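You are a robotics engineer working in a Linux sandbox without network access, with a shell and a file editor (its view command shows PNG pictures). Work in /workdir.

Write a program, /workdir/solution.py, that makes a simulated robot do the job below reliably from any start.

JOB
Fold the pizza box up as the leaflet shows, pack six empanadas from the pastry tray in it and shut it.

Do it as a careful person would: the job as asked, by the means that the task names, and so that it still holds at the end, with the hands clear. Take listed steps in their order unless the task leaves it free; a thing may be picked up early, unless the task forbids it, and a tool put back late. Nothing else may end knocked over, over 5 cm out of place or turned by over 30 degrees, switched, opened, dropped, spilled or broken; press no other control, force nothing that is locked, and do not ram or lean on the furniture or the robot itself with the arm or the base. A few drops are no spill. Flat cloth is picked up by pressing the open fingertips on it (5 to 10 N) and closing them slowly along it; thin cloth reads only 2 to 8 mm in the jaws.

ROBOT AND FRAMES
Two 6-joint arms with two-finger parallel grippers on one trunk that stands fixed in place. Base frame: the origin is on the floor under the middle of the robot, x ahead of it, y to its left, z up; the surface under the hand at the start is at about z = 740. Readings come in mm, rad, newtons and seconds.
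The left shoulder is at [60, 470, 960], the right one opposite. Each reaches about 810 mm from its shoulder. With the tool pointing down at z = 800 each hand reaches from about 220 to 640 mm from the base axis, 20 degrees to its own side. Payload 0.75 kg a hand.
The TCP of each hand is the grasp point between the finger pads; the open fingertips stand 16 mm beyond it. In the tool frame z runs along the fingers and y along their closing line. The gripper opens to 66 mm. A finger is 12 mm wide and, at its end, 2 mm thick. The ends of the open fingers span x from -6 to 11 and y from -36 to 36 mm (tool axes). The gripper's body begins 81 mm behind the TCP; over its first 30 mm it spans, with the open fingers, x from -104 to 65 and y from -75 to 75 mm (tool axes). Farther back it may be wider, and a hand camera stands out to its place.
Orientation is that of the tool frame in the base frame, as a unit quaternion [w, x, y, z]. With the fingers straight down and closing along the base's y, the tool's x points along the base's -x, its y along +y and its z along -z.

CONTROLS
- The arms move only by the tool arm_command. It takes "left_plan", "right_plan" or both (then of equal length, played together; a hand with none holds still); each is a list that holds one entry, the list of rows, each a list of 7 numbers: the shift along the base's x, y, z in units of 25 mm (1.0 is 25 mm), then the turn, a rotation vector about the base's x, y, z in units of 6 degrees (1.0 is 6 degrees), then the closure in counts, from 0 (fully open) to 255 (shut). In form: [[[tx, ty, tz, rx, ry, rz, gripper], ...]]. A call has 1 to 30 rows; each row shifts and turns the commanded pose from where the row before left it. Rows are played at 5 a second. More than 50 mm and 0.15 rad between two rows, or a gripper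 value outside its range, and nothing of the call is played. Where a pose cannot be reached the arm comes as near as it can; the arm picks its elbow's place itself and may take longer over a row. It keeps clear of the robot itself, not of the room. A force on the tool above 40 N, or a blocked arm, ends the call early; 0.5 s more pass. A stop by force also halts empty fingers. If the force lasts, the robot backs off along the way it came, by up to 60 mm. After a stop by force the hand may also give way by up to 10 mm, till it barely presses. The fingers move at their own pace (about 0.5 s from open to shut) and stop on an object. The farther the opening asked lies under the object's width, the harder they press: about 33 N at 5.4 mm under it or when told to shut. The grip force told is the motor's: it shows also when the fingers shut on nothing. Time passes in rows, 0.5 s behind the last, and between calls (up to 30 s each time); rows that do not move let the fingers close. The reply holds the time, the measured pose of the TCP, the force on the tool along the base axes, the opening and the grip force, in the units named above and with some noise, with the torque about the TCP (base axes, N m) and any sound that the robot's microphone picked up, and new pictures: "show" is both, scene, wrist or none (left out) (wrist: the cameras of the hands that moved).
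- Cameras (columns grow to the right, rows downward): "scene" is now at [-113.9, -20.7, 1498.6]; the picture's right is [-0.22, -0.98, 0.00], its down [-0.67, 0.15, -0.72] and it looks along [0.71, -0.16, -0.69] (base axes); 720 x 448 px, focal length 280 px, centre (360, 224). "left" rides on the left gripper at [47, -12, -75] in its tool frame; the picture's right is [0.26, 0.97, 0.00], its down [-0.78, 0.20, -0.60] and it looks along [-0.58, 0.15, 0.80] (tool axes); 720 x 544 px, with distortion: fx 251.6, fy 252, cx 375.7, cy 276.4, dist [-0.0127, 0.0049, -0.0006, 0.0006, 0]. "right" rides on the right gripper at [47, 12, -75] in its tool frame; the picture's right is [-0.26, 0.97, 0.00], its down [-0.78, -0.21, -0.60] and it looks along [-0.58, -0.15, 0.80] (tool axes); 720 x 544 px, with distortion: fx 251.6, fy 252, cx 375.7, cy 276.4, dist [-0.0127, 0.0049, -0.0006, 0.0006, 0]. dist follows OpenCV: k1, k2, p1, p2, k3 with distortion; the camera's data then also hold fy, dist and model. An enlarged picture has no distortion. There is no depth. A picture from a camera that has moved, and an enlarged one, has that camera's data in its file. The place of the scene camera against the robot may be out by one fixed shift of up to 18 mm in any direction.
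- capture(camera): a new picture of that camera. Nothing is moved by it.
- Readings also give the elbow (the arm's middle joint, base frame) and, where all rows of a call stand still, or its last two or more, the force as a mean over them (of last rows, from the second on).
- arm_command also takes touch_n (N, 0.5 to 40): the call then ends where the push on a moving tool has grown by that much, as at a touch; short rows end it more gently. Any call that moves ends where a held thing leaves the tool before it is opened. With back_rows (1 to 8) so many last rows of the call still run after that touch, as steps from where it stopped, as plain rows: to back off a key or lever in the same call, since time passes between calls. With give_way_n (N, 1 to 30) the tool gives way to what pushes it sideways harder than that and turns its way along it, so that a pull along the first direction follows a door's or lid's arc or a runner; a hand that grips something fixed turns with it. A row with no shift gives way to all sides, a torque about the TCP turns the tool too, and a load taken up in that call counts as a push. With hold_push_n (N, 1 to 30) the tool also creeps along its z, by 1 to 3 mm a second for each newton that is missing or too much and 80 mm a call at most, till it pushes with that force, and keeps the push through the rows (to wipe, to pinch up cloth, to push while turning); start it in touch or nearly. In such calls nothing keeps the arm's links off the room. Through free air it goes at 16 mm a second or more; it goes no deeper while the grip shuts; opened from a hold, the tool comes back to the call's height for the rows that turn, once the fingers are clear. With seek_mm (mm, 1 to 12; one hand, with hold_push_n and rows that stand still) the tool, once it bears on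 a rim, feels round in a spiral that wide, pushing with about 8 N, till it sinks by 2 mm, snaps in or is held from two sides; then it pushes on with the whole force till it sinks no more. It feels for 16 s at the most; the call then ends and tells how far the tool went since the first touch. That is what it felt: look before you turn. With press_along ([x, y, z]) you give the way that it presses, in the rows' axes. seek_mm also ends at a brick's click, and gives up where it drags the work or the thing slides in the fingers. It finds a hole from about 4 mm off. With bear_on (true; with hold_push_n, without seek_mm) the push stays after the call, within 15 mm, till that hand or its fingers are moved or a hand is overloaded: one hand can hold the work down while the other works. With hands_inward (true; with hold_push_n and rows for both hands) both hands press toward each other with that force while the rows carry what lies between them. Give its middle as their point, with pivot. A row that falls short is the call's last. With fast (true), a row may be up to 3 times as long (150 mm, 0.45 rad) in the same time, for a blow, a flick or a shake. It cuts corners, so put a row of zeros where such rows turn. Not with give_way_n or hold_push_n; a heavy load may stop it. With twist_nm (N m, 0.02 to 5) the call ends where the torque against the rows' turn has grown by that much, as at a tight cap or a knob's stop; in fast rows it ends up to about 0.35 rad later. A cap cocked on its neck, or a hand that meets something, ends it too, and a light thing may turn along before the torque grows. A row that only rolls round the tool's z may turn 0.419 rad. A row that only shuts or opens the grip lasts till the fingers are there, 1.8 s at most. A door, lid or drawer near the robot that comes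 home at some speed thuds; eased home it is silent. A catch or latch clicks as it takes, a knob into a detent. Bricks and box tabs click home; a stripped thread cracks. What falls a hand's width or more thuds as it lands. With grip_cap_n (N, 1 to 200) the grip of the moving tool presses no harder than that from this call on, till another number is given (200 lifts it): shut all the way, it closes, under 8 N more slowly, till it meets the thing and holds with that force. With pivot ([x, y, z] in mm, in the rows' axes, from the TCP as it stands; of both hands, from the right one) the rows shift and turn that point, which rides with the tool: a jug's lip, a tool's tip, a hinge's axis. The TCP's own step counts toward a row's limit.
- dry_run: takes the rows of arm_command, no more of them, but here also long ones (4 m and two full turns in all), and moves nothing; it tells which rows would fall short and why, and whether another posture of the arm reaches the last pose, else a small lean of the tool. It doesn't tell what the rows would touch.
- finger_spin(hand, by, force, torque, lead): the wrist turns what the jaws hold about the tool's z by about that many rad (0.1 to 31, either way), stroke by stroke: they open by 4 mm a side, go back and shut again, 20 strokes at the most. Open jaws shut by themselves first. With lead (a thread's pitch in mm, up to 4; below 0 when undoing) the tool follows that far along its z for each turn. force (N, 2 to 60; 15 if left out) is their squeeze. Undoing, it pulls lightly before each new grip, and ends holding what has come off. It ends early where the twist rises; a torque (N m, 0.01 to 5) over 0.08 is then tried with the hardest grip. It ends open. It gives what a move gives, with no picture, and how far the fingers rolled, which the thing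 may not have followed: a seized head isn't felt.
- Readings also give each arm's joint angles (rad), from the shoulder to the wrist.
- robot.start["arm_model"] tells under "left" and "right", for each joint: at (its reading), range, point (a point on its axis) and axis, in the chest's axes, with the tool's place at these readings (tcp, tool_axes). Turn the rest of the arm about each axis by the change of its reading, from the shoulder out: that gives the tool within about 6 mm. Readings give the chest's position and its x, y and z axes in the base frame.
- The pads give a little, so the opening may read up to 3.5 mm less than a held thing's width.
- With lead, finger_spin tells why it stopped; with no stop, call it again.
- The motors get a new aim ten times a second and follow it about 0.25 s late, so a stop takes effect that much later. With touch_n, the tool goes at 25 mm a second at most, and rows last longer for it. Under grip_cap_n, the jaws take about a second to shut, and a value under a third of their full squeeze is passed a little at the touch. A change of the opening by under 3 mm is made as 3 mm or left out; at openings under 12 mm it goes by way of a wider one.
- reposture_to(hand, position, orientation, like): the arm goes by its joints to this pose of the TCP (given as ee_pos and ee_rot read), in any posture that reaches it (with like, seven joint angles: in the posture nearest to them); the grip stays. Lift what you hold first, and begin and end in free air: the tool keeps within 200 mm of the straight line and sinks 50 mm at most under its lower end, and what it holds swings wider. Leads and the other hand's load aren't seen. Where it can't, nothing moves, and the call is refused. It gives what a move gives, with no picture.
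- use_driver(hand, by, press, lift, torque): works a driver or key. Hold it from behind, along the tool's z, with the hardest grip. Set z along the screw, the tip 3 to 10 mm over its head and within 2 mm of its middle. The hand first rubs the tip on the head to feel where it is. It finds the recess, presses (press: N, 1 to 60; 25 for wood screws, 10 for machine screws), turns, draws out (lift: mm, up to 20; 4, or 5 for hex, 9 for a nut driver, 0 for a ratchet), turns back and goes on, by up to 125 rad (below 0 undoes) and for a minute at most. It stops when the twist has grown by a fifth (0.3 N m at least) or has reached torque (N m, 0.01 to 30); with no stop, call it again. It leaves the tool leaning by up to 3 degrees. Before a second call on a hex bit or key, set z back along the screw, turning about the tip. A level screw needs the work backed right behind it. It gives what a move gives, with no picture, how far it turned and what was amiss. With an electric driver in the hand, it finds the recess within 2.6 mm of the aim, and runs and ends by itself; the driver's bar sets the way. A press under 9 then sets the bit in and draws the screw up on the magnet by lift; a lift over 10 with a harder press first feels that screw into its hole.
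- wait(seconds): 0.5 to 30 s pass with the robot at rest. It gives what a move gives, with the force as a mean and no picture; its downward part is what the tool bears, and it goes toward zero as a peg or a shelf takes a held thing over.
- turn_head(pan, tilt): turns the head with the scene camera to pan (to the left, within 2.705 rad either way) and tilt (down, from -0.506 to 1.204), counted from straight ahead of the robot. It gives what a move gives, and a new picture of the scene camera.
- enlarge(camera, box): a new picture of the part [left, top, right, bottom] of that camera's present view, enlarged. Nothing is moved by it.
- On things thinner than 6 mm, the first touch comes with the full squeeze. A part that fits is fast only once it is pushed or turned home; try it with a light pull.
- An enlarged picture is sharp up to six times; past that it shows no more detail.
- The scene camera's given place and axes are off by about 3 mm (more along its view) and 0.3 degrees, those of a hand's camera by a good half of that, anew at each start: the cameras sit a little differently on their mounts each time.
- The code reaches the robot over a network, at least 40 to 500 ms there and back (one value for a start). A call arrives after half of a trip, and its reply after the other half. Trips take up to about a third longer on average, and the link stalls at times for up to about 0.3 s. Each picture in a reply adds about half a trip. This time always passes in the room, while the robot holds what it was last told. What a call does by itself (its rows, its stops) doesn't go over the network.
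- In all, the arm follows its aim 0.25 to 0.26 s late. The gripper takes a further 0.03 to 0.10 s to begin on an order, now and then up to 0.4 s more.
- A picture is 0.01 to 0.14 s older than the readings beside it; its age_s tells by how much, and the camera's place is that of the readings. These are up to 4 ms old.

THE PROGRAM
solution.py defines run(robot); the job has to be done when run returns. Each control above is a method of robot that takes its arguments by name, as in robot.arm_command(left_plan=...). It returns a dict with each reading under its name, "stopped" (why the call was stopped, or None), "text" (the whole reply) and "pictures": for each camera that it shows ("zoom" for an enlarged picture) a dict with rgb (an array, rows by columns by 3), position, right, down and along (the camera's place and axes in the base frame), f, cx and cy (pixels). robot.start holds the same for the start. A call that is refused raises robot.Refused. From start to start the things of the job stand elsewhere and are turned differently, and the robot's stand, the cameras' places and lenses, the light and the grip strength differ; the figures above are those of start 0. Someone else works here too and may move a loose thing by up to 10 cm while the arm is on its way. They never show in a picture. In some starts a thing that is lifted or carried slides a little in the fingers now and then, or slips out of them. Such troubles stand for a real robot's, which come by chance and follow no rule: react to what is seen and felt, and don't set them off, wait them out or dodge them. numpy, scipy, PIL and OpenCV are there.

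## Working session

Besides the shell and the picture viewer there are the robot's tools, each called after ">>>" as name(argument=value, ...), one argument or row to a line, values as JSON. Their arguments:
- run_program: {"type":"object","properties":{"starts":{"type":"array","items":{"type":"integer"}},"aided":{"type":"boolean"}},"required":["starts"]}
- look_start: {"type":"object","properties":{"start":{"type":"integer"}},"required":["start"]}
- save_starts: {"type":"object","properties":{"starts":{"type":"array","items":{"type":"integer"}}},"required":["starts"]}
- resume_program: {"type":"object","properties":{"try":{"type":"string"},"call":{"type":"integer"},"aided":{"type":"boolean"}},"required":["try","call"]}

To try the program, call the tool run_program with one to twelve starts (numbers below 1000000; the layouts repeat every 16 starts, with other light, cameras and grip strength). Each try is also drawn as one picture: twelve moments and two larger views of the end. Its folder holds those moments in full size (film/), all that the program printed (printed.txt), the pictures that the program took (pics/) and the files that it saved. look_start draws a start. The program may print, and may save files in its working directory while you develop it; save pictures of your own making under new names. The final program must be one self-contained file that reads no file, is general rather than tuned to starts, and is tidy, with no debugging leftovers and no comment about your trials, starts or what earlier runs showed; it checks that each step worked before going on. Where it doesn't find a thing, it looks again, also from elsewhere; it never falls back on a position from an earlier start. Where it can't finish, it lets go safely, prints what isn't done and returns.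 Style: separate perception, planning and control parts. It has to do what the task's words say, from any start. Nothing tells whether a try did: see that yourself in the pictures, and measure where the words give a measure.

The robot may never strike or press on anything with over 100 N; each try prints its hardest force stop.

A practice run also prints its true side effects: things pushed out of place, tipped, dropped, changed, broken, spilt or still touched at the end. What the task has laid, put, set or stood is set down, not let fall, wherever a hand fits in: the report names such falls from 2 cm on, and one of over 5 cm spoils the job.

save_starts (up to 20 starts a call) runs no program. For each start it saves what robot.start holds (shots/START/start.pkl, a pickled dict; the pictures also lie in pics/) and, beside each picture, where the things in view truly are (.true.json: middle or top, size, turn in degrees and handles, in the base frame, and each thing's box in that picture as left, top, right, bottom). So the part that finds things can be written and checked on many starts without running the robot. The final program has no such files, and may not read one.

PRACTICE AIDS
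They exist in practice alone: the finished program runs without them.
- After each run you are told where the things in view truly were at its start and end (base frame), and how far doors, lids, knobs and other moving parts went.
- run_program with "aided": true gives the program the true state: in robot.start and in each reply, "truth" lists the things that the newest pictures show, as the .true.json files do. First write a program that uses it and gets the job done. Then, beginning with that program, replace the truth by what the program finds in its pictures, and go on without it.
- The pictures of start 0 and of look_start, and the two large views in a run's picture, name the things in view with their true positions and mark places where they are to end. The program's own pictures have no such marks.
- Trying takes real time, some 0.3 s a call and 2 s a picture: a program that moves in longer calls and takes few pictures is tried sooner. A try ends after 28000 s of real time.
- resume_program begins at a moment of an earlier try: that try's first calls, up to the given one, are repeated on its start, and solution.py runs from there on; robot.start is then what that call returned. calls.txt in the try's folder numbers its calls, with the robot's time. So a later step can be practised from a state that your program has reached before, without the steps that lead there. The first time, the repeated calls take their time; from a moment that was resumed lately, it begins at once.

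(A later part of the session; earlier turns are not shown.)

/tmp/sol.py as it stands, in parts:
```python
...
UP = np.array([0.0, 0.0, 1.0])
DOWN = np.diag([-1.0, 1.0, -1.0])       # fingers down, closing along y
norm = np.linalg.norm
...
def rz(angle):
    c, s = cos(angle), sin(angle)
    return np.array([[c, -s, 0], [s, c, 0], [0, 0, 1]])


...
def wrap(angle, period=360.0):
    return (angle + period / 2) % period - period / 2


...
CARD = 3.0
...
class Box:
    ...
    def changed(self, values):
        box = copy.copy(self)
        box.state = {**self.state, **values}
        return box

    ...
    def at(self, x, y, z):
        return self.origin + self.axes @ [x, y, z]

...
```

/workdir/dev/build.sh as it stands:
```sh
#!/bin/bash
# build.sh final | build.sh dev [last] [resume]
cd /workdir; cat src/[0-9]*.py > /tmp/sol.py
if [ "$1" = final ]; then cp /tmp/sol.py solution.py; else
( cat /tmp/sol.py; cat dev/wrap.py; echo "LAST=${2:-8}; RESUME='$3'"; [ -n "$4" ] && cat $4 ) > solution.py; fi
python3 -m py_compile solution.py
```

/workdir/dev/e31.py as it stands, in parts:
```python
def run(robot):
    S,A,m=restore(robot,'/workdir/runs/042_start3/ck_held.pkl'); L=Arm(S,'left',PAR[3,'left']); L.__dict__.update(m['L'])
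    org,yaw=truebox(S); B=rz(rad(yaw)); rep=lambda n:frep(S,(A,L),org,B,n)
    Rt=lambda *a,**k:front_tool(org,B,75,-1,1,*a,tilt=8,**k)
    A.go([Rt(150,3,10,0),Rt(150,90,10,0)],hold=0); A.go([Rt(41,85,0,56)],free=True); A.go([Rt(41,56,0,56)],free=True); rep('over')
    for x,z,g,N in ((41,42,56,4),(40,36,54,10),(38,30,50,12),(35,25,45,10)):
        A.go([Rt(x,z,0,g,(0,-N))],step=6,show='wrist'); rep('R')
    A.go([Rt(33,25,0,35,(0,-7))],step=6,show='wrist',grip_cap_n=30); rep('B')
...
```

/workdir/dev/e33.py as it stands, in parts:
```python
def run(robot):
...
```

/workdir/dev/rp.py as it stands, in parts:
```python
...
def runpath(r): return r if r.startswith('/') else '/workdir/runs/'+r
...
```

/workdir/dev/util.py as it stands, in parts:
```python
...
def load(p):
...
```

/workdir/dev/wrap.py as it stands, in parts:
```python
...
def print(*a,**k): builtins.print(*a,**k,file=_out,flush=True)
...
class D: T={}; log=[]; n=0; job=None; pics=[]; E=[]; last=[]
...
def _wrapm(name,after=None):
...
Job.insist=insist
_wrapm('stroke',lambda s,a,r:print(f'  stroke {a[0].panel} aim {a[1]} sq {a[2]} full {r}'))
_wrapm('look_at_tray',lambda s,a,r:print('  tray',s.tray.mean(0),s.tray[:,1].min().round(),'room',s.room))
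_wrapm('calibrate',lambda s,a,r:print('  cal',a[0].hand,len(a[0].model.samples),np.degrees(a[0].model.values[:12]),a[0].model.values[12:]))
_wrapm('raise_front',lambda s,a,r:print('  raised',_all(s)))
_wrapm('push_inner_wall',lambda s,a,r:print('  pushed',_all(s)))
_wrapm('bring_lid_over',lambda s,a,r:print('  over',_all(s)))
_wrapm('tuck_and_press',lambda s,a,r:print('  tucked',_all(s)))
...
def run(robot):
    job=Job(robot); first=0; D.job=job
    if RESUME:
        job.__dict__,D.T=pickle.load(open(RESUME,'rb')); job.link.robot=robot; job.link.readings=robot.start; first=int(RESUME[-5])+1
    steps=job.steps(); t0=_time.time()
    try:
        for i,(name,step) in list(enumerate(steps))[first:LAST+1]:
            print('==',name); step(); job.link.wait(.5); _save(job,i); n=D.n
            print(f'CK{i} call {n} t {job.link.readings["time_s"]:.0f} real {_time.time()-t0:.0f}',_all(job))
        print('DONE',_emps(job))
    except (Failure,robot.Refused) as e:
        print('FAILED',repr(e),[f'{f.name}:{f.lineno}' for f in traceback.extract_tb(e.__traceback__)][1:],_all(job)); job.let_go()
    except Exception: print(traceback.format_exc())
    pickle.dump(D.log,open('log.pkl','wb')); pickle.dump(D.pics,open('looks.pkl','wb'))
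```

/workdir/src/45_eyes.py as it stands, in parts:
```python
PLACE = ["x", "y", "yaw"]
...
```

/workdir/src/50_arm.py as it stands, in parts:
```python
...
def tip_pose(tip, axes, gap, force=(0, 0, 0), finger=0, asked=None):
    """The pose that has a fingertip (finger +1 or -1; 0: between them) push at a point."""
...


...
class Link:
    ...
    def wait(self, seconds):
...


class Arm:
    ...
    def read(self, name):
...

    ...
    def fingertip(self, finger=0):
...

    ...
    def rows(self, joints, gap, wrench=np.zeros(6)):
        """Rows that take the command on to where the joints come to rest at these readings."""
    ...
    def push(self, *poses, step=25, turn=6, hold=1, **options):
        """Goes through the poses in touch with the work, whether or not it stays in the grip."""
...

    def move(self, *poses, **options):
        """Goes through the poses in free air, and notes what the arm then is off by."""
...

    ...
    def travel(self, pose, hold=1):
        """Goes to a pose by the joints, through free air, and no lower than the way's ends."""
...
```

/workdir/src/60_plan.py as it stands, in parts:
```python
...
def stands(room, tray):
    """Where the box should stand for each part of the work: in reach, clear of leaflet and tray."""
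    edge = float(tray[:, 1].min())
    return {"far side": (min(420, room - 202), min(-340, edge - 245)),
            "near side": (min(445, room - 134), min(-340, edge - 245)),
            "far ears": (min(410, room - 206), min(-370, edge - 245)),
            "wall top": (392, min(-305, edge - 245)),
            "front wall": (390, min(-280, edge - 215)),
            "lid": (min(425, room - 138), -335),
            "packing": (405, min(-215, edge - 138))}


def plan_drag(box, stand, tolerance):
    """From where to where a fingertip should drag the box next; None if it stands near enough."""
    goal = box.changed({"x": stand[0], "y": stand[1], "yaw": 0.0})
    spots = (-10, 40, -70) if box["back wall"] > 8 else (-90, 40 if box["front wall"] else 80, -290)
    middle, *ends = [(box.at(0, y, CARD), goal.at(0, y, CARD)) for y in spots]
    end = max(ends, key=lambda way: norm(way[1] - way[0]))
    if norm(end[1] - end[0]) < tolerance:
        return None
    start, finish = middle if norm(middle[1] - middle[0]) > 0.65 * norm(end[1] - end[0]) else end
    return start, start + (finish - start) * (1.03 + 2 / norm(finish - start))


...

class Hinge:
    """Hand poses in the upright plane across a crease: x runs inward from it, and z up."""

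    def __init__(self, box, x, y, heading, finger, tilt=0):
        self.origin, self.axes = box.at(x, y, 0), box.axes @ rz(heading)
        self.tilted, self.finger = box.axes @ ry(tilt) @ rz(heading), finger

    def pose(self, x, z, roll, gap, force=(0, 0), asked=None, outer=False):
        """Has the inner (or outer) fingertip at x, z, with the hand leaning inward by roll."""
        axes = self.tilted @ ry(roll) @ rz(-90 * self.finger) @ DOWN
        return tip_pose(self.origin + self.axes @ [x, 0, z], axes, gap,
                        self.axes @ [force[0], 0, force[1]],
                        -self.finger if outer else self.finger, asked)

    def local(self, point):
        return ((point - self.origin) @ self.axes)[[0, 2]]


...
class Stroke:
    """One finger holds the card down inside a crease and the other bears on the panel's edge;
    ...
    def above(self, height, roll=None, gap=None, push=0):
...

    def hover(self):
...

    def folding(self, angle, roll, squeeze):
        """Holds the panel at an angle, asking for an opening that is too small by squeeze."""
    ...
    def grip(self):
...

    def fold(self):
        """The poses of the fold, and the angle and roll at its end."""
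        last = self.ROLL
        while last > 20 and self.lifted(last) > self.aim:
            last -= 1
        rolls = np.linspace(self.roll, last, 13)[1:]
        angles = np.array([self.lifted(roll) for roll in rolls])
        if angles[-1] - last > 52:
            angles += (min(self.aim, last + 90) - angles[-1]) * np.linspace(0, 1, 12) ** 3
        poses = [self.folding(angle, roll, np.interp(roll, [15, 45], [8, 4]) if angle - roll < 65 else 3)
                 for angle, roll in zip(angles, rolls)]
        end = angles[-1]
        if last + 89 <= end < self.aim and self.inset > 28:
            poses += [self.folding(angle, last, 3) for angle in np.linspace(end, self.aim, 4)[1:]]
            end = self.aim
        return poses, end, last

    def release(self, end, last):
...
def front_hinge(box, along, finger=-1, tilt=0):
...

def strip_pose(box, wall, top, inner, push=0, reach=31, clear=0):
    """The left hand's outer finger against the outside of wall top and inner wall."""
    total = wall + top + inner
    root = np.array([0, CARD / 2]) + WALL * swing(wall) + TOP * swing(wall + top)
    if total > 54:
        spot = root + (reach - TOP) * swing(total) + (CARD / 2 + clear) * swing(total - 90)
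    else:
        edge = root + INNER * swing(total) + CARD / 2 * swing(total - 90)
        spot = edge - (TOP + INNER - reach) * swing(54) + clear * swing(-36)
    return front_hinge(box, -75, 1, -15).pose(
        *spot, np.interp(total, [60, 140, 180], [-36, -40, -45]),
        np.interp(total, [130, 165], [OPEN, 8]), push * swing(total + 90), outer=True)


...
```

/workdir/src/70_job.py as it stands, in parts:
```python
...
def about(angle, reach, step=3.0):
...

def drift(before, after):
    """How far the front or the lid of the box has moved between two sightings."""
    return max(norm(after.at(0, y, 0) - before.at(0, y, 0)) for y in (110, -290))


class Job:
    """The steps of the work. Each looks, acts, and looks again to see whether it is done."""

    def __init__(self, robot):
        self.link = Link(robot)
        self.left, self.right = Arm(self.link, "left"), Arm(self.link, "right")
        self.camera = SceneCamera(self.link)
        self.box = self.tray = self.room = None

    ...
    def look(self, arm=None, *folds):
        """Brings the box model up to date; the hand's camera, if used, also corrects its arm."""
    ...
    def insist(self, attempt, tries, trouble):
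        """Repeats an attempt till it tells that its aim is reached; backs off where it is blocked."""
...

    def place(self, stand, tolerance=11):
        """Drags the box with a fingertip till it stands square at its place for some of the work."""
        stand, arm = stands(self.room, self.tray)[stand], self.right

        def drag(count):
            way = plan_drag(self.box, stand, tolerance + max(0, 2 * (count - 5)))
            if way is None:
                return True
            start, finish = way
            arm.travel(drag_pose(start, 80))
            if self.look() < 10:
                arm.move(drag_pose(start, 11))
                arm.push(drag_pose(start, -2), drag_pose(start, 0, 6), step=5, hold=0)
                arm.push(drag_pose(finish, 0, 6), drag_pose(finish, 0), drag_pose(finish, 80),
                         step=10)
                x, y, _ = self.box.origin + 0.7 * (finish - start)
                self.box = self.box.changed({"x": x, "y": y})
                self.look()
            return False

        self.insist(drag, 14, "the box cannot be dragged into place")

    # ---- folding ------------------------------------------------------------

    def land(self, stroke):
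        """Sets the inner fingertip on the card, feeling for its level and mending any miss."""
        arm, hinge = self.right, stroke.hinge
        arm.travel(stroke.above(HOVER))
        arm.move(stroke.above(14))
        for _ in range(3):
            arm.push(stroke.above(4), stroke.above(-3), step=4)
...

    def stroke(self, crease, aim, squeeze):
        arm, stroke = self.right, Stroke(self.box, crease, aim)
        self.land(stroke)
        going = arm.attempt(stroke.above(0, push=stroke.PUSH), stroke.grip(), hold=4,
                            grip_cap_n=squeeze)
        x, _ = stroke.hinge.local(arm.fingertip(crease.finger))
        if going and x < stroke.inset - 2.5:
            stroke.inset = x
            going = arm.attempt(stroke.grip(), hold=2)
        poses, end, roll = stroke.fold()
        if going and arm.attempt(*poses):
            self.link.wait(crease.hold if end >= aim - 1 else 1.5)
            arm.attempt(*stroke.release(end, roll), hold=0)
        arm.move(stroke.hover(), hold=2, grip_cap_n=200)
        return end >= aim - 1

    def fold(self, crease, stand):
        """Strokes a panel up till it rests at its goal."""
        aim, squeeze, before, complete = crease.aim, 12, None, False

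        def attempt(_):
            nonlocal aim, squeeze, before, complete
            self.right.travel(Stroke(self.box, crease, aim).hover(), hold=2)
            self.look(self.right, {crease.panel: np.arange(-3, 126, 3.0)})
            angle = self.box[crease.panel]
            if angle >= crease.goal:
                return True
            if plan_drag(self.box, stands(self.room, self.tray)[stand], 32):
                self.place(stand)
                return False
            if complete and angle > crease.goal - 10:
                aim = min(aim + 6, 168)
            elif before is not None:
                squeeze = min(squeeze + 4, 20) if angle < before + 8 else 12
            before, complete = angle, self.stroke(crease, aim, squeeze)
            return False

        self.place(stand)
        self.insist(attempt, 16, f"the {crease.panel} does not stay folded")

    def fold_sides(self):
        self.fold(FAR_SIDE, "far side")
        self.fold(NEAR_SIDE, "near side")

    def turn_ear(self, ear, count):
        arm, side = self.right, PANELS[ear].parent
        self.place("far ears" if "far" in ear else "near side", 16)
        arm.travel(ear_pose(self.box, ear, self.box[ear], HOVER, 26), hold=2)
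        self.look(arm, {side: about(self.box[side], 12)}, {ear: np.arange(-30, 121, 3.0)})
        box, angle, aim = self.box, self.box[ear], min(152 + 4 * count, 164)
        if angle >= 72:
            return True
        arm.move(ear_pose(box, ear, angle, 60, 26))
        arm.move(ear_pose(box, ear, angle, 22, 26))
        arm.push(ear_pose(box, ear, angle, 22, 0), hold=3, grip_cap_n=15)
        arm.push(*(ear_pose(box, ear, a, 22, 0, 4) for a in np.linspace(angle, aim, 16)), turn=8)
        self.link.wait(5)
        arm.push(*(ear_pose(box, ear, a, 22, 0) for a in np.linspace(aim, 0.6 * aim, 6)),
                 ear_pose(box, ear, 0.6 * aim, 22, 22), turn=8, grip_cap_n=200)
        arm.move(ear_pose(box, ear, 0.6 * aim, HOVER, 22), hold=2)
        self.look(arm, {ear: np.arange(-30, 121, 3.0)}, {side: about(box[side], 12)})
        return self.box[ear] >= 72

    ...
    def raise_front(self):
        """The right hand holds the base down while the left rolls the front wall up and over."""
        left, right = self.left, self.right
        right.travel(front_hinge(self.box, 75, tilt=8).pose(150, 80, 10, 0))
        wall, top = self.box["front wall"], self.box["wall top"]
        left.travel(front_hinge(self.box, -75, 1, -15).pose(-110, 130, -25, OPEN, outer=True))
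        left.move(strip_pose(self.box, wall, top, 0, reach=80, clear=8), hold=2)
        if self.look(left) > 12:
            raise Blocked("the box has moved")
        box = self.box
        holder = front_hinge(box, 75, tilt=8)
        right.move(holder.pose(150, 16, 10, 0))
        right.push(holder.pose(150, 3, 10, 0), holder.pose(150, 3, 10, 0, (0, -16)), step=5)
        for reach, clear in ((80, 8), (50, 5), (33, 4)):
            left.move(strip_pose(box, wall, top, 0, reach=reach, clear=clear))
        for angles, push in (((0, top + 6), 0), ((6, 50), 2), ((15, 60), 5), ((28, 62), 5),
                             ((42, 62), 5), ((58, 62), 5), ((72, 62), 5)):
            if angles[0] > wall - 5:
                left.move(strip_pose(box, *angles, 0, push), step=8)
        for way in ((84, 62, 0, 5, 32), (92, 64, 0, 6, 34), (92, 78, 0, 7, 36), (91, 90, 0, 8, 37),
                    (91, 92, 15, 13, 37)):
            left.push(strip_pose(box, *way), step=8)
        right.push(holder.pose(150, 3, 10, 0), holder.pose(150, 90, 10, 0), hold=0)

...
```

```bash
cd /workdir; cat > dev/lg.py <<'E'
from rp import *
run=runpath(sys.argv[1]); log=pickle.load(open(run+'/log.pkl','rb'))
for j in range(int(sys.argv[2])-1,min(len(log),int(sys.argv[3]))):
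    n,k,r,P=log[j]
    if n!='arm_command': continue
    h='left' if 'left_plan' in k else 'right'
    R=Rotation.from_quat(np.roll(r[h+'_ee_rot'],-1)).as_matrix(); rows=np.array(k[h+'_plan'][0])
    print(j+1,h[0],len(rows),np.array(r[h+'_ee_pos']).round().astype(int),'z',np.degrees(np.arcsin(R[:2,2])).round().astype(int),'F',np.array(r[h+'_force']).round().astype(int),'g',r[h+'_finger_gap'],round(66*(1-rows[-1,6]/255)),'f',round(r[h+'_finger_force']),*(['q',np.degrees(np.delete(r[h+'_joint angles'],2)).round().astype(int)] if len(sys.argv)>4 else []),'STOP' if r['stopped'] else '','OOR' if 'out of reach' in r['text'] else '')
E
cd dev; python3 lg.py 057_start9 536 575 q; ls e3[0-9].py; grep -n "tilt\|ry(" e31.py e32.py e33.py 2>/dev/null | head -20; sed -n 120,200p sk.py
```

```text
536 r 30 [ 479 -400  866] z [-4  9] F [-5  0  1] g 0.0 0 f 25 q [ 5 23 96 10 63 -5]  
537 r 7 [ 466 -315  834] z [-7  9] F [-6 -2  0] g 0.0 0 f 24 q [16 29 95 12 61  5]  
538 l 19 [300 -82 897] z [ 15 -24] F [ 2 -7 -1] g 66.0 66 f 0 q [  68   36   73   -8   43 -109]  
539 l 7 [298 -67 814] z [ 13 -35] F [ 0 -1  2] g 66.0 66 f 0 q [  66   38   91    7   13 -123]  
542 r 4 [ 470 -312  770] z [-6  9] F [2 1 2] g 0.0 0 f 25 q [17 36 95 13 53  2]  
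543 r 6 [ 467 -312  757] z [-7  9] F [ 2  2 19] g 0.0 0 f 24 q [16 38 96 14 51  1]  
544 l 2 [293 -69 817] z [ 13 -35] F [ 2 -4 -4] g 66.0 66 f 0 q [  66   37   91    5   13 -120]  
545 l 3 [294 -89 792] z [ 13 -35] F [-2  5  2] g 66.0 66 f 0 q [  67   43   85    3   13 -118]  
546 l 2 [295 -91 792] z [ 13 -35] F [-2  5  4] g 66.0 66 f 0 q [  67   44   85    3   13 -118]  OOR
547 l 3 [296 -97 796] z [ 13 -35] F [-2  7  2] g 66.0 66 f 0 q [  67   44   83    1   15 -117]  
548 l 4 [ 298 -123  828] z [ 14 -37] F [-2  8 -1] g 66.0 66 f 0 q [  68   44   76    0   19 -114]  
549 l 4 [ 298 -131  826] z [ 14 -37] F [-1 10  0] g 66.0 66 f 0 q [  68   46   73    0   21 -115]  
550 l 4 [ 296 -132  792] z [ 12 -33] F [-3 14  2] g 66.0 66 f 0 q [  69   51   70    1   24 -115]  
551 l 4 [ 293 -152  817] z [ 13 -36] F [-3  9 -2] g 66.0 66 f 0 q [  69   51   65    0   26 -114]  
552 l 4 [ 300 -175  858] z [ 14 -39] F [-3 10  1] g 66.0 66 f 0 q [  70   51   58    0   29 -114]  
553 l 3 [ 301 -185  844] z [ 13 -39] F [-3  9  3] g 59.1 59 f 0 q [  70   55   53    0   30 -114]  
554 l 3 [ 299 -192  824] z [ 12 -38] F [-4  8  2] g 39.3 39 f 0 q [  70   58   49    1   31 -114]  
555 l 3 [ 300 -196  812] z [ 12 -39] F [-2  6  2] g 23.4 23 f 0 q [  70   60   48    3   30 -115]  
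556 l 3 [ 303 -190  793] z [ 12 -40] F [ 1 -1  2] g 8.9 8 f 0 q [  69   61   52    5   25 -118]  
557 l 2 [ 302 -190  788] z [ 11 -41] F [ 0 -2  2] g 8.9 8 f 0 q [  69   61   52    7   24 -120]  OOR
558 l 3 [ 302 -189  788] z [ 11 -41] F [ 1 -3  2] g 8.9 8 f 0 q [  69   61   53    7   24 -120]  OOR
559 r 6 [ 466 -314  843] z [-7  9] F [-1  0 -2] g 0.0 0 f 24 q [16 28 94 12 63  4]  
561 r 7 [ 461 -173  837] z [-6  0] F [-7 -6  0] g 55.8 56 f 0 q [35 40 72  4 73 28]  
562 r 3 [ 462 -170  811] z [-6  0] F [2 1 2] g 55.8 56 f 0 q [36 43 72  3 70 28]  
563 r 9 [ 459 -175  770] z [-7 -1] F [ 4  4 -1] g 35.8 36 f 0 q [35 47 74  4 65 27]  
564 l 11 [305 -88 934] z [ 12 -45] F [ 3 -7  0] g 8.9 8 f 0 q [  64   28   88   22   19 -138]  
565 r 4 [ 457 -177  760] z [-8 -1] F [-2 -1  2] g 28.7 29 f 0 q [35 48 74  4 65 27]  
566 r 3 [ 457 -174  758] z [-7 -1] F [-4 -4  5] g 24.5 25 f 0 q [35 48 74  4 64 27]  
567 r 3 [ 457 -172  757] z [-7 -1] F [-8 -6  8] g 21.2 22 f 0 q [35 48 74  4 65 28]  
568 r 5 [ 457 -169  758] z [-7 -1] F [-3 -2  0] g 1.9 0 f 31 q [36 48 73  4 64 28]  
569 r 6 [ 458 -158  757] z [-6 -8] F [-7 -6  3] g 1.8 0 f 31 q [39 53 65 -3 72 34]  
570 r 6 [ 458 -154  758] z [ -5 -16] F [-6 -6  4] g 1.9 0 f 31 q [42 57 57 -8 81 37]  
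571 r 6 [ 458 -156  758] z [-6 -8] F [5 6 2] g 1.8 0 f 31 q [39 53 64 -3 73 34]  
572 r 6 [ 458 -158  758] z [-7  0] F [6 5 2] g 1.8 0 f 31 q [37 50 71  4 65 28]  
573 r 3 [ 463 -157  765] z [-6  0] F [ 2  2 -3] g 29.8 30 f 0 q [36 49 71  4 65 29]  
574 r 4 [ 461 -158  833] z [-6  0] F [-1  0 -2] g 29.8 30 f 0 q [36 42 69  4 74 30]  
e30.py
e31.py
e32.py
e33.py
e34.py
e35.py
e36.py
e37.py
e38.py
e39.py
e31.py:4:    Rt=lambda *a,**k:front_tool(org,B,75,-1,1,*a,tilt=8,**k)
e32.py:4:    Rt=lambda *a,**k:front_tool(org,B,75,-1,1,*a,tilt=8,**k)
    def st(th,top,inn,roll,gap,N,dx=0,lift=0,a=37):
        o=th+top+inn; H2=apex(th)+6.6*u2(th+top); face=roll+110
        if o<face: P=H2+47*u2(o)+1.5*u2(o-90)-17*u2(face)
        else: P=H2+(a-6.6)*u2(o)+1.5*u2(o-90)
        if o<200: P=P-2*u2(roll+180)
        if gap is None: gap=P[0]+1.5
        return s.tool(P[0]+dx-lift*.6,P[1]+lift,roll,gap,N)
    A.travel(*st(th0,ps0,0,35,46,0,lift=50)[:3]); A.go([st(th0,ps0,0,35,46,0,lift=12)],free=True,show='wrist'); srep(s,'hover')
    for k in ((th0,ps0,0,35,46,0),(56,62,0,35,46,4,2),(68,68,0,35,46,5,4),(80,68,2,30,46,6,6),(91,68,4,15,46,6,8),(91,82,10,0,46,6,8),(91,85,30,0,None,6,8),(91,86,55,0,None,6,8),(90,88,78,0,None,6,8),(90,90,90,0,None,6,8)):
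        A.go([st(*k)],step=5,show='wrist',grip_cap_n=25); srep(s,k[:3])
        if S.r['stopped']: break
    else:
        p,R,g,W=st(*k); A.go([(p,R,0,W)],hold=3,show='wrist'); srep(s,'shut')
    p,R=A.goal; A.go([(p,R,max(30,A.gap))],hold=2); A.go([(p+[0,0,90],R,66)],show='wrist'); srep(s,'up')
def lock2(S,A,a=30):
    s=Site(S,A,(0,111.6),-90,52,-1); s.z=0; th0=now(S,'front wall'); t0=now(S,'wall top'); i0=now(S,'inner wall')
    def st(th,top,inn,roll,gap,N,dx=0,lift=0):
        o=th+top+inn; H2=apex(th)+6.6*u2(th+top); P=H2+a*u2(o)+1.5*u2(o-90)
        if o<200: P=P-1*u2(roll+180)
        if gap is None: gap=P[0]+1.5
        return s.tool(P[0]+dx-lift*.3,P[1]+lift,roll,gap,N)
    A.travel(*st(th0,t0,i0,-10,50,0,lift=50)[:3]); A.go([st(th0,t0,i0,-10,50,0,lift=12)],free=True,show='wrist'); srep(s,'hover')
    for k in ((th0,t0,i0,-10,50,0),(58,3,96,-10,50,3,2),(70,4,97,-10,50,5,4),(82,5,97,-8,48,6,6),(91,5,97,-5,42,6,8),(91,8,120,0,None,6,8),(91,20,130,0,None,8,8),(91,50,115,0,None,8,8),(90,75,100,0,None,8,8),(90,90,90,0,None,8,8)):
        A.go([st(*k)],step=5,show='wrist',grip_cap_n=30); srep(s,k[:3])
        if S.r['stopped']: break
    else:
        p,R,g,W=st(*k); A.go([(p,R,0,W)],hold=3,show='wrist'); srep(s,'shut')
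    p,R=A.goal; A.go([(p,R,max(30,A.gap))],hold=2); A.go([(p+[0,0,90],R,66)],show='wrist'); srep(s,'up')
def lock3(S,A,a=30):
    s=Site(S,A,(0,111.6),-90,52,-1); s.z=0; th0=now(S,'front wall'); t0=now(S,'wall top'); i0=now(S,'inner wall')
    def st(th,top,inn,roll,gap,N,dx=0,lift=0):
        o=th+top+inn; H2=apex(th)+6.6*u2(th+top); P=H2+a*u2(o)+1.5*u2(o-90)
        if o<200: P=P-1*u2(roll+180)
        if gap is None: gap=P[0]+1.5
        return s.tool(P[0]+dx-lift*.3,P[1]+lift,roll,gap,N)
    A.travel(*st(th0,t0,i0,-10,50,0,lift=50)[:3]); A.go([st(th0,t0,i0,-10,50,0,lift=12)],free=True)
    A.go([st(*k) for k in ((th0,t0,i0,-10,50,0),(58,3,96,-10,50,3,2),(70,4,97,-10,50,5,4),(82,5,97,-8,48,6,6))],step=5); srep(s,'82')
    A.go([st(*k) for k in ((91,5,97,-5,42,6,8),(91,8,120,0,None,6,7))],step=5,grip_cap_n=40); srep(s,'120')
    if S.r['stopped']: return
    A.go([st(*k) for k in ((91,20,130,0,None,8,6),(91,50,115,0,None,8,5),(90,75,100,0,None,8,5),(90,90,90,0,None,8,5))],step=5); srep(s,'down')
    p,R,g,W=st(90,90,90,0,None,8,5); A.go([(p,R,0,W)],hold=3); srep(s,'shut')
    tA=s.tips()[0]; xB=tA[0]-8.5; l=51-tA[2]
    for ro in (0,6,12,18,24,30):
        g=(8.5+l*np.sin(rad(ro)))/np.cos(rad(ro)); z=51-l*np.cos(rad(ro))-g*np.sin(rad(ro))
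        A.go([s.tool(xB+8.5,z,ro,g,20,0)],step=5,show='wrist'); srep(s,ro)
    A.go([s.tool(xB+8.5,z,0,20)],grip_cap_n=200,hold=2); srep(s,'open')
    p,R=A.goal; A.go([(p,R,40)],hold=1); A.go([(p+[0,0,90],R,66)],show='wrist'); srep(s,'up')
def wall_last(S,A,a=5,N=21):
    s=Site(S,A,(0,111.6),-90,52,-1); f0=now(S,'front wall'); r0=-1; s.z=5
    g0=66; s.land(a,r0,g0,True,110)
    A.go([s.tool(a,0,r0,g0,N)],hold=1); srep(s,'landed')
    A.go([s.tool(a,0,r0,g0,N)]+[s.at(a,f0,r0,N,2)],hold=4,grip_cap_n=25); srep(s,'shut')
    way=[s.at(a,min(89,s.rolled(a,f0,r0,r)),r,N,3) for r in np.linspace(r0,38,10)[1:]]
    A.go(way); srep(s,'up')
    for r in (28,18,8,0):
        A.go([s.at(a,90,r,N,5)],show='wrist'); srep(s,r)
    pause(S,8); srep(s,'held')
    A.go([s.tool(a,0,0,50,N),s.tool(a,0,0,60)],grip_cap_n=200); srep(s,'open'); A.go([s.tool(a+10,110,0,66)],show='wrist'); srep(s,'out')
def lock4(S,A,e=26):
    s=Site(S,A,(0,111.6),-90,52,-1); s.z=0; th0=now(S,'front wall'); ps0=chord(S,'wall top'); a=53.6-e
    def st(th,top,inn,roll,gap,N,dx=0,lift=0,a=a):
        o=th+top+inn; H2=apex(th)+6.6*u2(th+top); face=roll+110
        if o<face: P=H2+47*u2(o)+1.5*u2(o-90)-e*u2(face)
        else: P=H2+(a-6.6)*u2(o)+1.5*u2(o-90)
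        if o<200: P=P-2*u2(roll+180)
        if gap is None: gap=P[0]+1.5
        return s.tool(P[0]+dx-lift*.6,P[1]+lift,roll,gap,N)
    A.travel(*st(th0,ps0,0,35,46,0,lift=50)[:3]); A.go([st(th0,ps0,0,35,46,0,lift=12)],free=True,show='wrist'); srep(s,'hover')
    for k in ((th0,ps0,0,35,46,0),(54,66,0,35,46,3,2),(66,72,0,35,46,4,4),(80,72,2,30,46,6,6),(91,72,4,15,46,6,8),(91,88,8,0,46,8,8),(91,92,30,0,None,10,8),(91,92,55,0,None,8,7),(90,92,76,0,None,8,6),(90,90,90,0,None,8,6)):
        A.go([st(*k)],step=5,show='wrist',grip_cap_n=30); srep(s,k[:3])
        if S.r['stopped']: break
    else:
        p,R,g,W=st(*k); A.go([(p,R,0,W)],hold=3,show='wrist'); srep(s,'shut')
    p,R=A.goal; A.go([(p,R,max(30,A.gap))],hold=2); A.go([(p+[0,0,90],R,66)],show='wrist'); srep(s,'up')
PAR[3,'left']=[0.84,-0.14,-0.08,-1.93,-3.01,-2.71,-8.89,-0.65,-0.8,-0.01,-0.02,0.04,-0.04]
def front_tool(org,B,X,sA,finger,x,z,roll,gap,F=(0,0),tilt=0,ask=None):
    """finger +1 inner, -1 outer; x inward of the front hinge"""
    Bs=B@rz(rad(-90)); R=B@ry(rad(tilt))@rz(rad(-90))@ry(rad(roll))@rz(rad(-90*sA))@DOWN
    d=R@[0,sA*finger*gap/2,16]; f=Bs@[F[0],0,F[1]]
    return org+B@[X,111.6-x,z]-d,R,gap if ask is None else ask,np.r_[f,np.cross(d,f)/1000]
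def frep(S,arms,org,B,n):
```

```bash
cd /workdir/dev; python3 - <<'E'
import pickle
log=pickle.load(open('/workdir/runs/057_start9/log.pkl','rb'))
for j in (546,557,558): print([l for l in log[j-1][2]['text'].split('\n') if 'reach' in l], log[j-1][2]['left_elbow'])
E
cat e32.py; cat e33.py | head -40; ls ../runs | tr '\n' ' '
```

```text
["left hand out of reach, approached as far as the arm can: row 1 (row 1: the arm would meet the robot's body; short by 13.0 mm and 0.0 rad)"] [157.0, 240.1, 1135.9]
["left hand out of reach, approached as far as the arm can: row 1 (row 1: the arm would meet the robot's body; short by 6.0 mm and 0.0 rad)"] [164.2, 198.1, 1053.9]
["left hand out of reach, approached as far as the arm can: row 1 (row 1: the arm would meet the robot's body; short by 13.0 mm and 0.017 rad)"] [164.2, 198.1, 1053.9]
def run(robot):
    S,A,m=restore(robot,'/workdir/runs/042_start3/ck_held.pkl'); L=Arm(S,'left',PAR[3,'left']); L.__dict__.update(m['L'])
    org,yaw=truebox(S); B=rz(rad(yaw)); rep=lambda n:frep(S,(A,),org,B,n)
    Rt=lambda *a,**k:front_tool(org,B,75,-1,1,*a,tilt=8,**k)
    A.go([Rt(150,3,10,0),Rt(150,90,10,0)],hold=0); A.go([Rt(41,85,0,56)],free=True); A.go([Rt(41,56,0,56)],free=True)
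    A.go([Rt(x,z,0,g,(0,-N)) for x,z,g,N in ((41,42,56,4),(40,36,54,10),(38,30,50,12),(35,24,45,10))],step=6); rep('R')
    A.go([Rt(33,22,0,36,(0,-7))],step=6,grip_cap_n=200); rep('B')
    p,R=L.goal; L.go([(p+[0,0,60],R,L.gap),(p+[0,120,110],R,L.gap)]); rep('L off')
    for x,z,g,N in ((30,15,32,9),(26,11,28,11),(23,9,25,11),(23,9,25,11)):
        A.go([Rt(x,z,0,g,(0,-N),ask=max(0,g-3))],step=6,hold=2); rep('R')
    A.go([Rt(22,9,0,23,(0,-10),ask=0)],hold=4,show='wrist'); rep('shut')
    pause(S,8); rep('wait')
    for ro in (-8,-16,-8,0,-10,-20,0):
        g=S.r['right_finger_gap']
        A.go([Rt(g*np.cos(rad(ro))-1.5,8-g*np.sin(rad(ro)),ro,g,(0,-6),ask=0)],hold=4,show='wrist'); rep(ro)
    p,R=A.goal; A.go([(p,R,30)],hold=2); A.go([(p+[0,0,90],R,66)],show='both'); rep('up')
    ckpt(S,A,'lock',L={k:v for k,v in L.__dict__.items() if k!='S'})
def run(robot):
    S,A,m=restore(robot,'/workdir/runs/044_start3/ck_lock.pkl')
    org,yaw=truebox(S); B=rz(rad(yaw)); rep=lambda n:frep(S,(A,),org,B,n)
    Rt=lambda *a,**k:front_tool(org,B,30,-1,1,*a,**k)
    A.go([Rt(20,75,0,30)],free=True); A.go([Rt(20,18,0,30)],free=True); A.go([Rt(20,6,0,30)],free=True); rep('in')
    A.go([Rt(11,6,0,12,(0,-2),ask=0)],hold=5,show='wrist'); rep('shut')
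    pause(S,5); rep('wait')
    for ro in (-8,0,-8,0):
        g=S.r['right_finger_gap']
        A.go([Rt(g*np.cos(rad(ro))-1.5,6-g*np.sin(rad(ro)),ro,g,(0,-3),ask=0)],hold=4,show='wrist'); rep(ro)
    p,R=A.goal; A.go([(p,R,30)],hold=2); A.go([(p+[0,0,75],R,30)],show='wrist'); rep('up')
    org,yaw=truebox(S); B=rz(rad(yaw))
    A.go([Rt(5,70,0,0)],free=True); A.go([Rt(5,60,0,0)],free=True)
    for N in (8,14,20,26):
        A.go([Rt(5,53,0,0,(0,-N))],hold=4,show='wrist'); rep(N)
    A.go([Rt(5,53,0,0),Rt(5,110,0,66)],show='both'); rep('up')
    ckpt(S,A,'lock',**m)
002_start0 003_start0 004_start0 005_start0 006_start0 006_start1 006_start14 006_start7 007_start0 008_start0 009_start0 010_start0 011_start1 012_start1 013_start1 014_start1 015_start1 016_start4 017_start4 018_start0 019_start0 020_start0 021_start1 022_start1 023_start3 024_start3 025_start3 026_start3 027_start3 028_start3 029_start3 030_start3 031_start3 032_start3 033_start3 034_start3 035_start3 036_start3 037_start3 038_start3 039_start3 040_start3 041_start3 042_start3 043_start3 044_start3 045_start3 046_start3 047_start3 048_start3 049_start3 050_start3 051_start3 052_start3 053_start3 054_start3 055_start3 056_start12 057_start3 057_start9 058_start11 058_start13 058_start3 058_start4 058_start6 058_start9 
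```

```bash
cd /workdir/dev; cat e30.py | head -30; python3 lg.py 042_start3 1 60 q | grep ' l ' | tail -14; cat /workdir/runs/042_start3/printed.txt | tail -12 | cut -c1-250
```

```text
def run(robot):
    S,A,_=rejoin(robot,'/workdir/runs/040_start3/ck_moved.pkl'); L=Arm(S,'left',PAR[3,'left'])
    two_hand(S,A,L)
    ckpt(S,A,'lock')
10 l 2 [315 -89 776] z [ 11 -33] F [-3  6  3] g 66.0 66 f 0 q [  64   47   80   13   17 -126]  
12 l 3 [314 -95 778] z [ 11 -34] F [-3  7  1] g 66.0 66 f 0 q [  65   48   79   12   19 -126]  
14 l 4 [ 314 -109  800] z [ 11 -33] F [ 1  3 -6] g 66.0 66 f 0 q [  65   47   74    9   23 -122]  
16 l 4 [ 314 -119  812] z [ 11 -35] F [ 0  2 -4] g 66.0 66 f 0 q [  65   47   72    9   24 -121]  
18 l 4 [ 314 -126  813] z [ 10 -34] F [-3 11  2] g 66.0 66 f 0 q [  66   49   69    9   26 -121]  
20 l 4 [ 314 -142  825] z [ 10 -35] F [-4 11  2] g 66.0 66 f 0 q [  66   50   64    8   29 -120]  
22 l 4 [ 316 -161  836] z [ 10 -36] F [-4 11  2] g 66.0 66 f 0 q [  67   53   57    7   32 -118]  
24 l 3 [ 316 -174  835] z [ 10 -37] F [-3 10  2] g 59.6 59 f 0 q [  67   56   51    7   34 -118]  
26 l 3 [ 317 -185  827] z [ 10 -38] F [-4  9  6] g 38.9 39 f 0 q [  67   59   47    9   34 -119]  
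28 l 3 [ 318 -188  818] z [  9 -40] F [-2  5  8] g 22.0 23 f 0 q [  67   60   47   10   32 -120]  
30 l 3 [ 318 -187  804] z [  9 -41] F [ 2 -5  8] g 7.0 8 f 0 q [  67   61   50   14   28 -124]  
32 l 2 [ 318 -185  792] z [  9 -42] F [ 0 -4  8] g 7.2 8 f 0 q [  66   61   51   17   26 -127]  
34 l 3 [ 319 -185  790] z [  9 -42] F [-4  2 18] g 6.2 8 f 0 q [  66   62   51   18   25 -128]  
45 l 13 [ 318 -126  788] z [  8 -34] F [-4 10  2] g 9.3 8 f 2 q [  65   52   67   14   27 -125] STOP 
```

```bash
cd /workdir; python3 - <<'E'
import json,glob
for f in sorted(glob.glob('runs/057_start9/film/*')): print(f,end=' ')
E
ls runs/057_start9/pics | grep png | sed -n '150,162p' | tr '\n' ' '
```

```text
runs/057_start9/film/00_0s.png runs/057_start9/film/01_52s.png runs/057_start9/film/02_88s.png runs/057_start9/film/03_150s.png runs/057_start9/film/04_239s.png runs/057_start9/film/05_347s.png runs/057_start9/film/06_530s.png runs/057_start9/film/07_673s.png runs/057_start9/film/08_813s.png runs/057_start9/film/09_1007s.png runs/057_start9/film/10_1100s.png runs/057_start9/film/11_1232s.png 578_zoom.png 579_left.png 581_zoom.png 582_left.png 584_zoom.png 585_left.png 587_zoom.png 588_left.png 593_zoom.png 594_left.png 614_scene.png 629_scene.png 630_zoom.png 
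```

```bash
cd /workdir; python3 - <<'E'
s=open('src/60_plan.py').read()
a=s.index('def plan_drag('); b=s.index('class Hinge:')
s=s[:a]+'''def drift(before, after):
    """How far the front or the lid of the box lies from where it lay."""
    return max(norm(after.at(0, y, 0) - before.at(0, y, 0)) for y in (110, -290))


def drag_pose(box, height, push=0):
    """Both fingertips over the base, near the middle of the whole blank."""
    return tip_pose(box.at(0, -55, CARD + height), box.axes @ rz(90) @ DOWN, 44, -push * UP)


'''+s[b:]
s=s.replace('"front wall": (390, min','"front wall": (398, min')
s=s.replace("front_hinge(box, -75, 1, -15)","left_hinge(box)")
s=s.replace('''def strip_pose(''','''def left_hinge(box):
    return front_hinge(box, -64, 1, -13)


def right_hinge(box):
    return front_hinge(box, 70, -1, 8)


def strip_pose(''')
s=s.replace('''        rolls = np.linspace(self.roll, last, 13)[1:]
''','''        rolls = np.linspace(self.roll, last, 13)[1:]
        firm = 12 if self.angle < 30 else 8
''')
s=s.replace('''        poses = [self.folding(angle, roll, np.interp(roll, [15, 45], [8, 4]) if angle - roll < 65 else 3)
                 for angle, roll in zip(angles, rolls)]''','''        squeezes = np.where(angles - rolls < 65, np.interp(rolls, [18, 45], [firm, 4]), 3)
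        poses = [self.folding(*values) for values in zip(angles, rolls, squeezes)]''')
open('src/60_plan.py','w').write(s)

s=open('src/70_job.py').read()
a=s.index('def drift('); b=s.index('class Job:')
s=s[:a]+s[b:]
a=s.index('    def place(self'); b=s.index('    # ---- folding')
s=s[:a]+'''    def placed(self, stand):
        """The box as it would be if it stood square at its place for some of the work."""
        return self.box.changed(dict(zip(PLACE, (*stands(self.room, self.tray)[stand], 0.0))))

    def place(self, stand, tolerance=11):
        """Drags the box there with the fingertips."""
        arm = self.right

        def drag(count):
            if drift(self.box, self.placed(stand)) < tolerance + max(0, 3 * (count - 3)):
                return True
            arm.travel(drag_pose(self.box, 80))
            if self.look() < 10:
                box, goal = self.box, self.placed(stand)
                goal = goal.changed({"yaw": box["yaw"] - np.clip(box["yaw"], -25, 25)})
                arm.move(drag_pose(box, 11))
                arm.push(drag_pose(box, -1), drag_pose(box, 0, 11), step=5, hold=0)
                arm.push(drag_pose(goal, 0, 11), drag_pose(goal, 0), drag_pose(goal, 80),
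                         step=12, turn=3)
                self.box = goal
                self.look()
            return False

        self.insist(drag, 10, "the box cannot be dragged into place")

'''+s[b:]
a=s.index('    def stroke(self'); b=s.index('    def fold_sides')
s=s[:a]+'''    def stroke(self, crease, aim, squeeze):
        """Makes one stroke, gripping lightly till the outer fingertip is off the table."""
        arm, stroke = self.right, Stroke(self.box, crease, aim)
        self.land(stroke)
        going = (arm.attempt(stroke.above(0, push=stroke.PUSH), stroke.grip(), hold=4, grip_cap_n=8)
                 and arm.attempt(stroke.fold()[0][0]))
        x, _ = stroke.hinge.local(arm.fingertip(crease.finger))
        stroke.inset = min(stroke.inset, x + 1.5)
        poses, end, roll = stroke.fold()
        if going and arm.attempt(poses[0], *poses, grip_cap_n=squeeze if stroke.angle < 30 else 12):
            self.link.wait(crease.hold if end >= aim - 1 else 1.5)
            arm.attempt(*stroke.release(end, roll), hold=0)
        arm.move(stroke.hover(), hold=2, grip_cap_n=200)
        return end >= aim - 1

    def fold(self, crease, stand):
        """Strokes a panel up till it rests at its goal."""
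        aim, complete, squeezes = crease.aim, False, itertools.cycle((17, 20, 15))

        def attempt(_):
            nonlocal aim, complete
            self.right.travel(Stroke(self.box, crease, aim).hover(), hold=2)
            self.look(self.right, {crease.panel: np.arange(-3, 126, 3.0)})
            angle = self.box[crease.panel]
            if angle >= crease.goal:
                return True
            if drift(self.box, self.placed(stand)) > 32:
                self.place(stand)
                return False
            if complete and angle > crease.goal - 10:
                aim = min(aim + 6, 168)
            complete = self.stroke(crease, aim, next(squeezes))
            return False

        self.place(stand)
        self.insist(attempt, 18, f"the {crease.panel} does not stay folded")

'''+s[b:]
s=s.replace('''        self.look(arm, {side: about(self.box[side], 12)}, {ear: np.arange(-30, 121, 3.0)})''','''        self.look(arm, {side: about(self.box[side], 12)}, {ear: about(self.box[ear], 24)})''')
s=s.replace("front_hinge(self.box, 75, tilt=8)","right_hinge(self.box)").replace("front_hinge(box, 75, tilt=8)","right_hinge(box)").replace("front_hinge(self.box, -75, 1, -15)","left_hinge(self.box)")
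open('src/70_job.py','w').write(s)
s=open('dev/wrap.py').read()
s=s.replace('''_wrapm('stroke',lambda s,a,r:print(f'  stroke {a[0].panel} aim {a[1]} sq {a[2]} full {r}'))''','''_wrapm('stroke',lambda s,a,r:print(f'  stroke {a[0].panel} aim {a[1]} sq {a[2]} full {r}'))
_place=Job.place
def place(self,*a):
    n=D.n; _place(self,*a)
    if D.n>n: print(f'  placed {a[0]} in {D.n-n}')
Job.place=place''')
s=s.replace('''    except Exception: print(traceback.format_exc())
''','''    except Exception: print(traceback.format_exc())
    print('END real',round(_time.time()-t0),'cpu',round(_time.process_time()))
''')
open('dev/wrap.py','w').write(s)
E
cat > dev/sm.py <<'E'
# compact summary of out.txt
import sys,re,glob
for d in sorted(sum((glob.glob(f'/workdir/runs/{a}*') for a in sys.argv[1].split(',')),[])):
    print('\n#####',d.split('/')[-1],end=''); step=-1; lo,hi=(int(a) for a in sys.argv[2:4]) if len(sys.argv)>3 else (0,9)
    names=['finding','folding the side','turning','folding the front','locking','folding the wings','raising','packing','shutting']
    for l in open(d+'/out.txt'):
        l=l.rstrip()
        if l.startswith('=='): step=next((i for i,n in enumerate(names) if l[3:].startswith(n)),step+1); print('\n' if lo<=step<=hi else '',end=''); continue
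        if not lo<=step<=hi and not l.startswith(('FAILED','DONE','END','Trace')): continue
        m=re.match(r'  look#(\d+) (\S+) e(\[.*?\])? s(\S+) (w\S+ \[.*?\])?(.*)',l)
        if m:
            if m[6].strip(): print(m[6].strip().replace(' WRONG',f' WRONG#{m[1]}'),end=' ')
            if float(m[4])<.5: print(f'(s{m[4]}#{m[1]})',end=' ')
        elif l.startswith('  stroke'): print('>>' if 'True' in l else '>',end=' ')
        elif l.startswith('  placed'): print('P'+l.split()[-1],end=' ')
        elif l.startswith(('  learn','  tray','  cal')): 
            if l.startswith('  learn'): print('L'+l.split()[1],end=' ')
        elif l.startswith('   stop'): print('['+re.sub(r'(left|right) hand\): the force on the tool passed its limit at','\\1',l[7:]).strip()+']',end=' ')
        else: print(re.sub(r' +',' ',l).strip(),end=' | ')
print()
E
bash dev/build.sh dev 8
```

```text
(no output)
```

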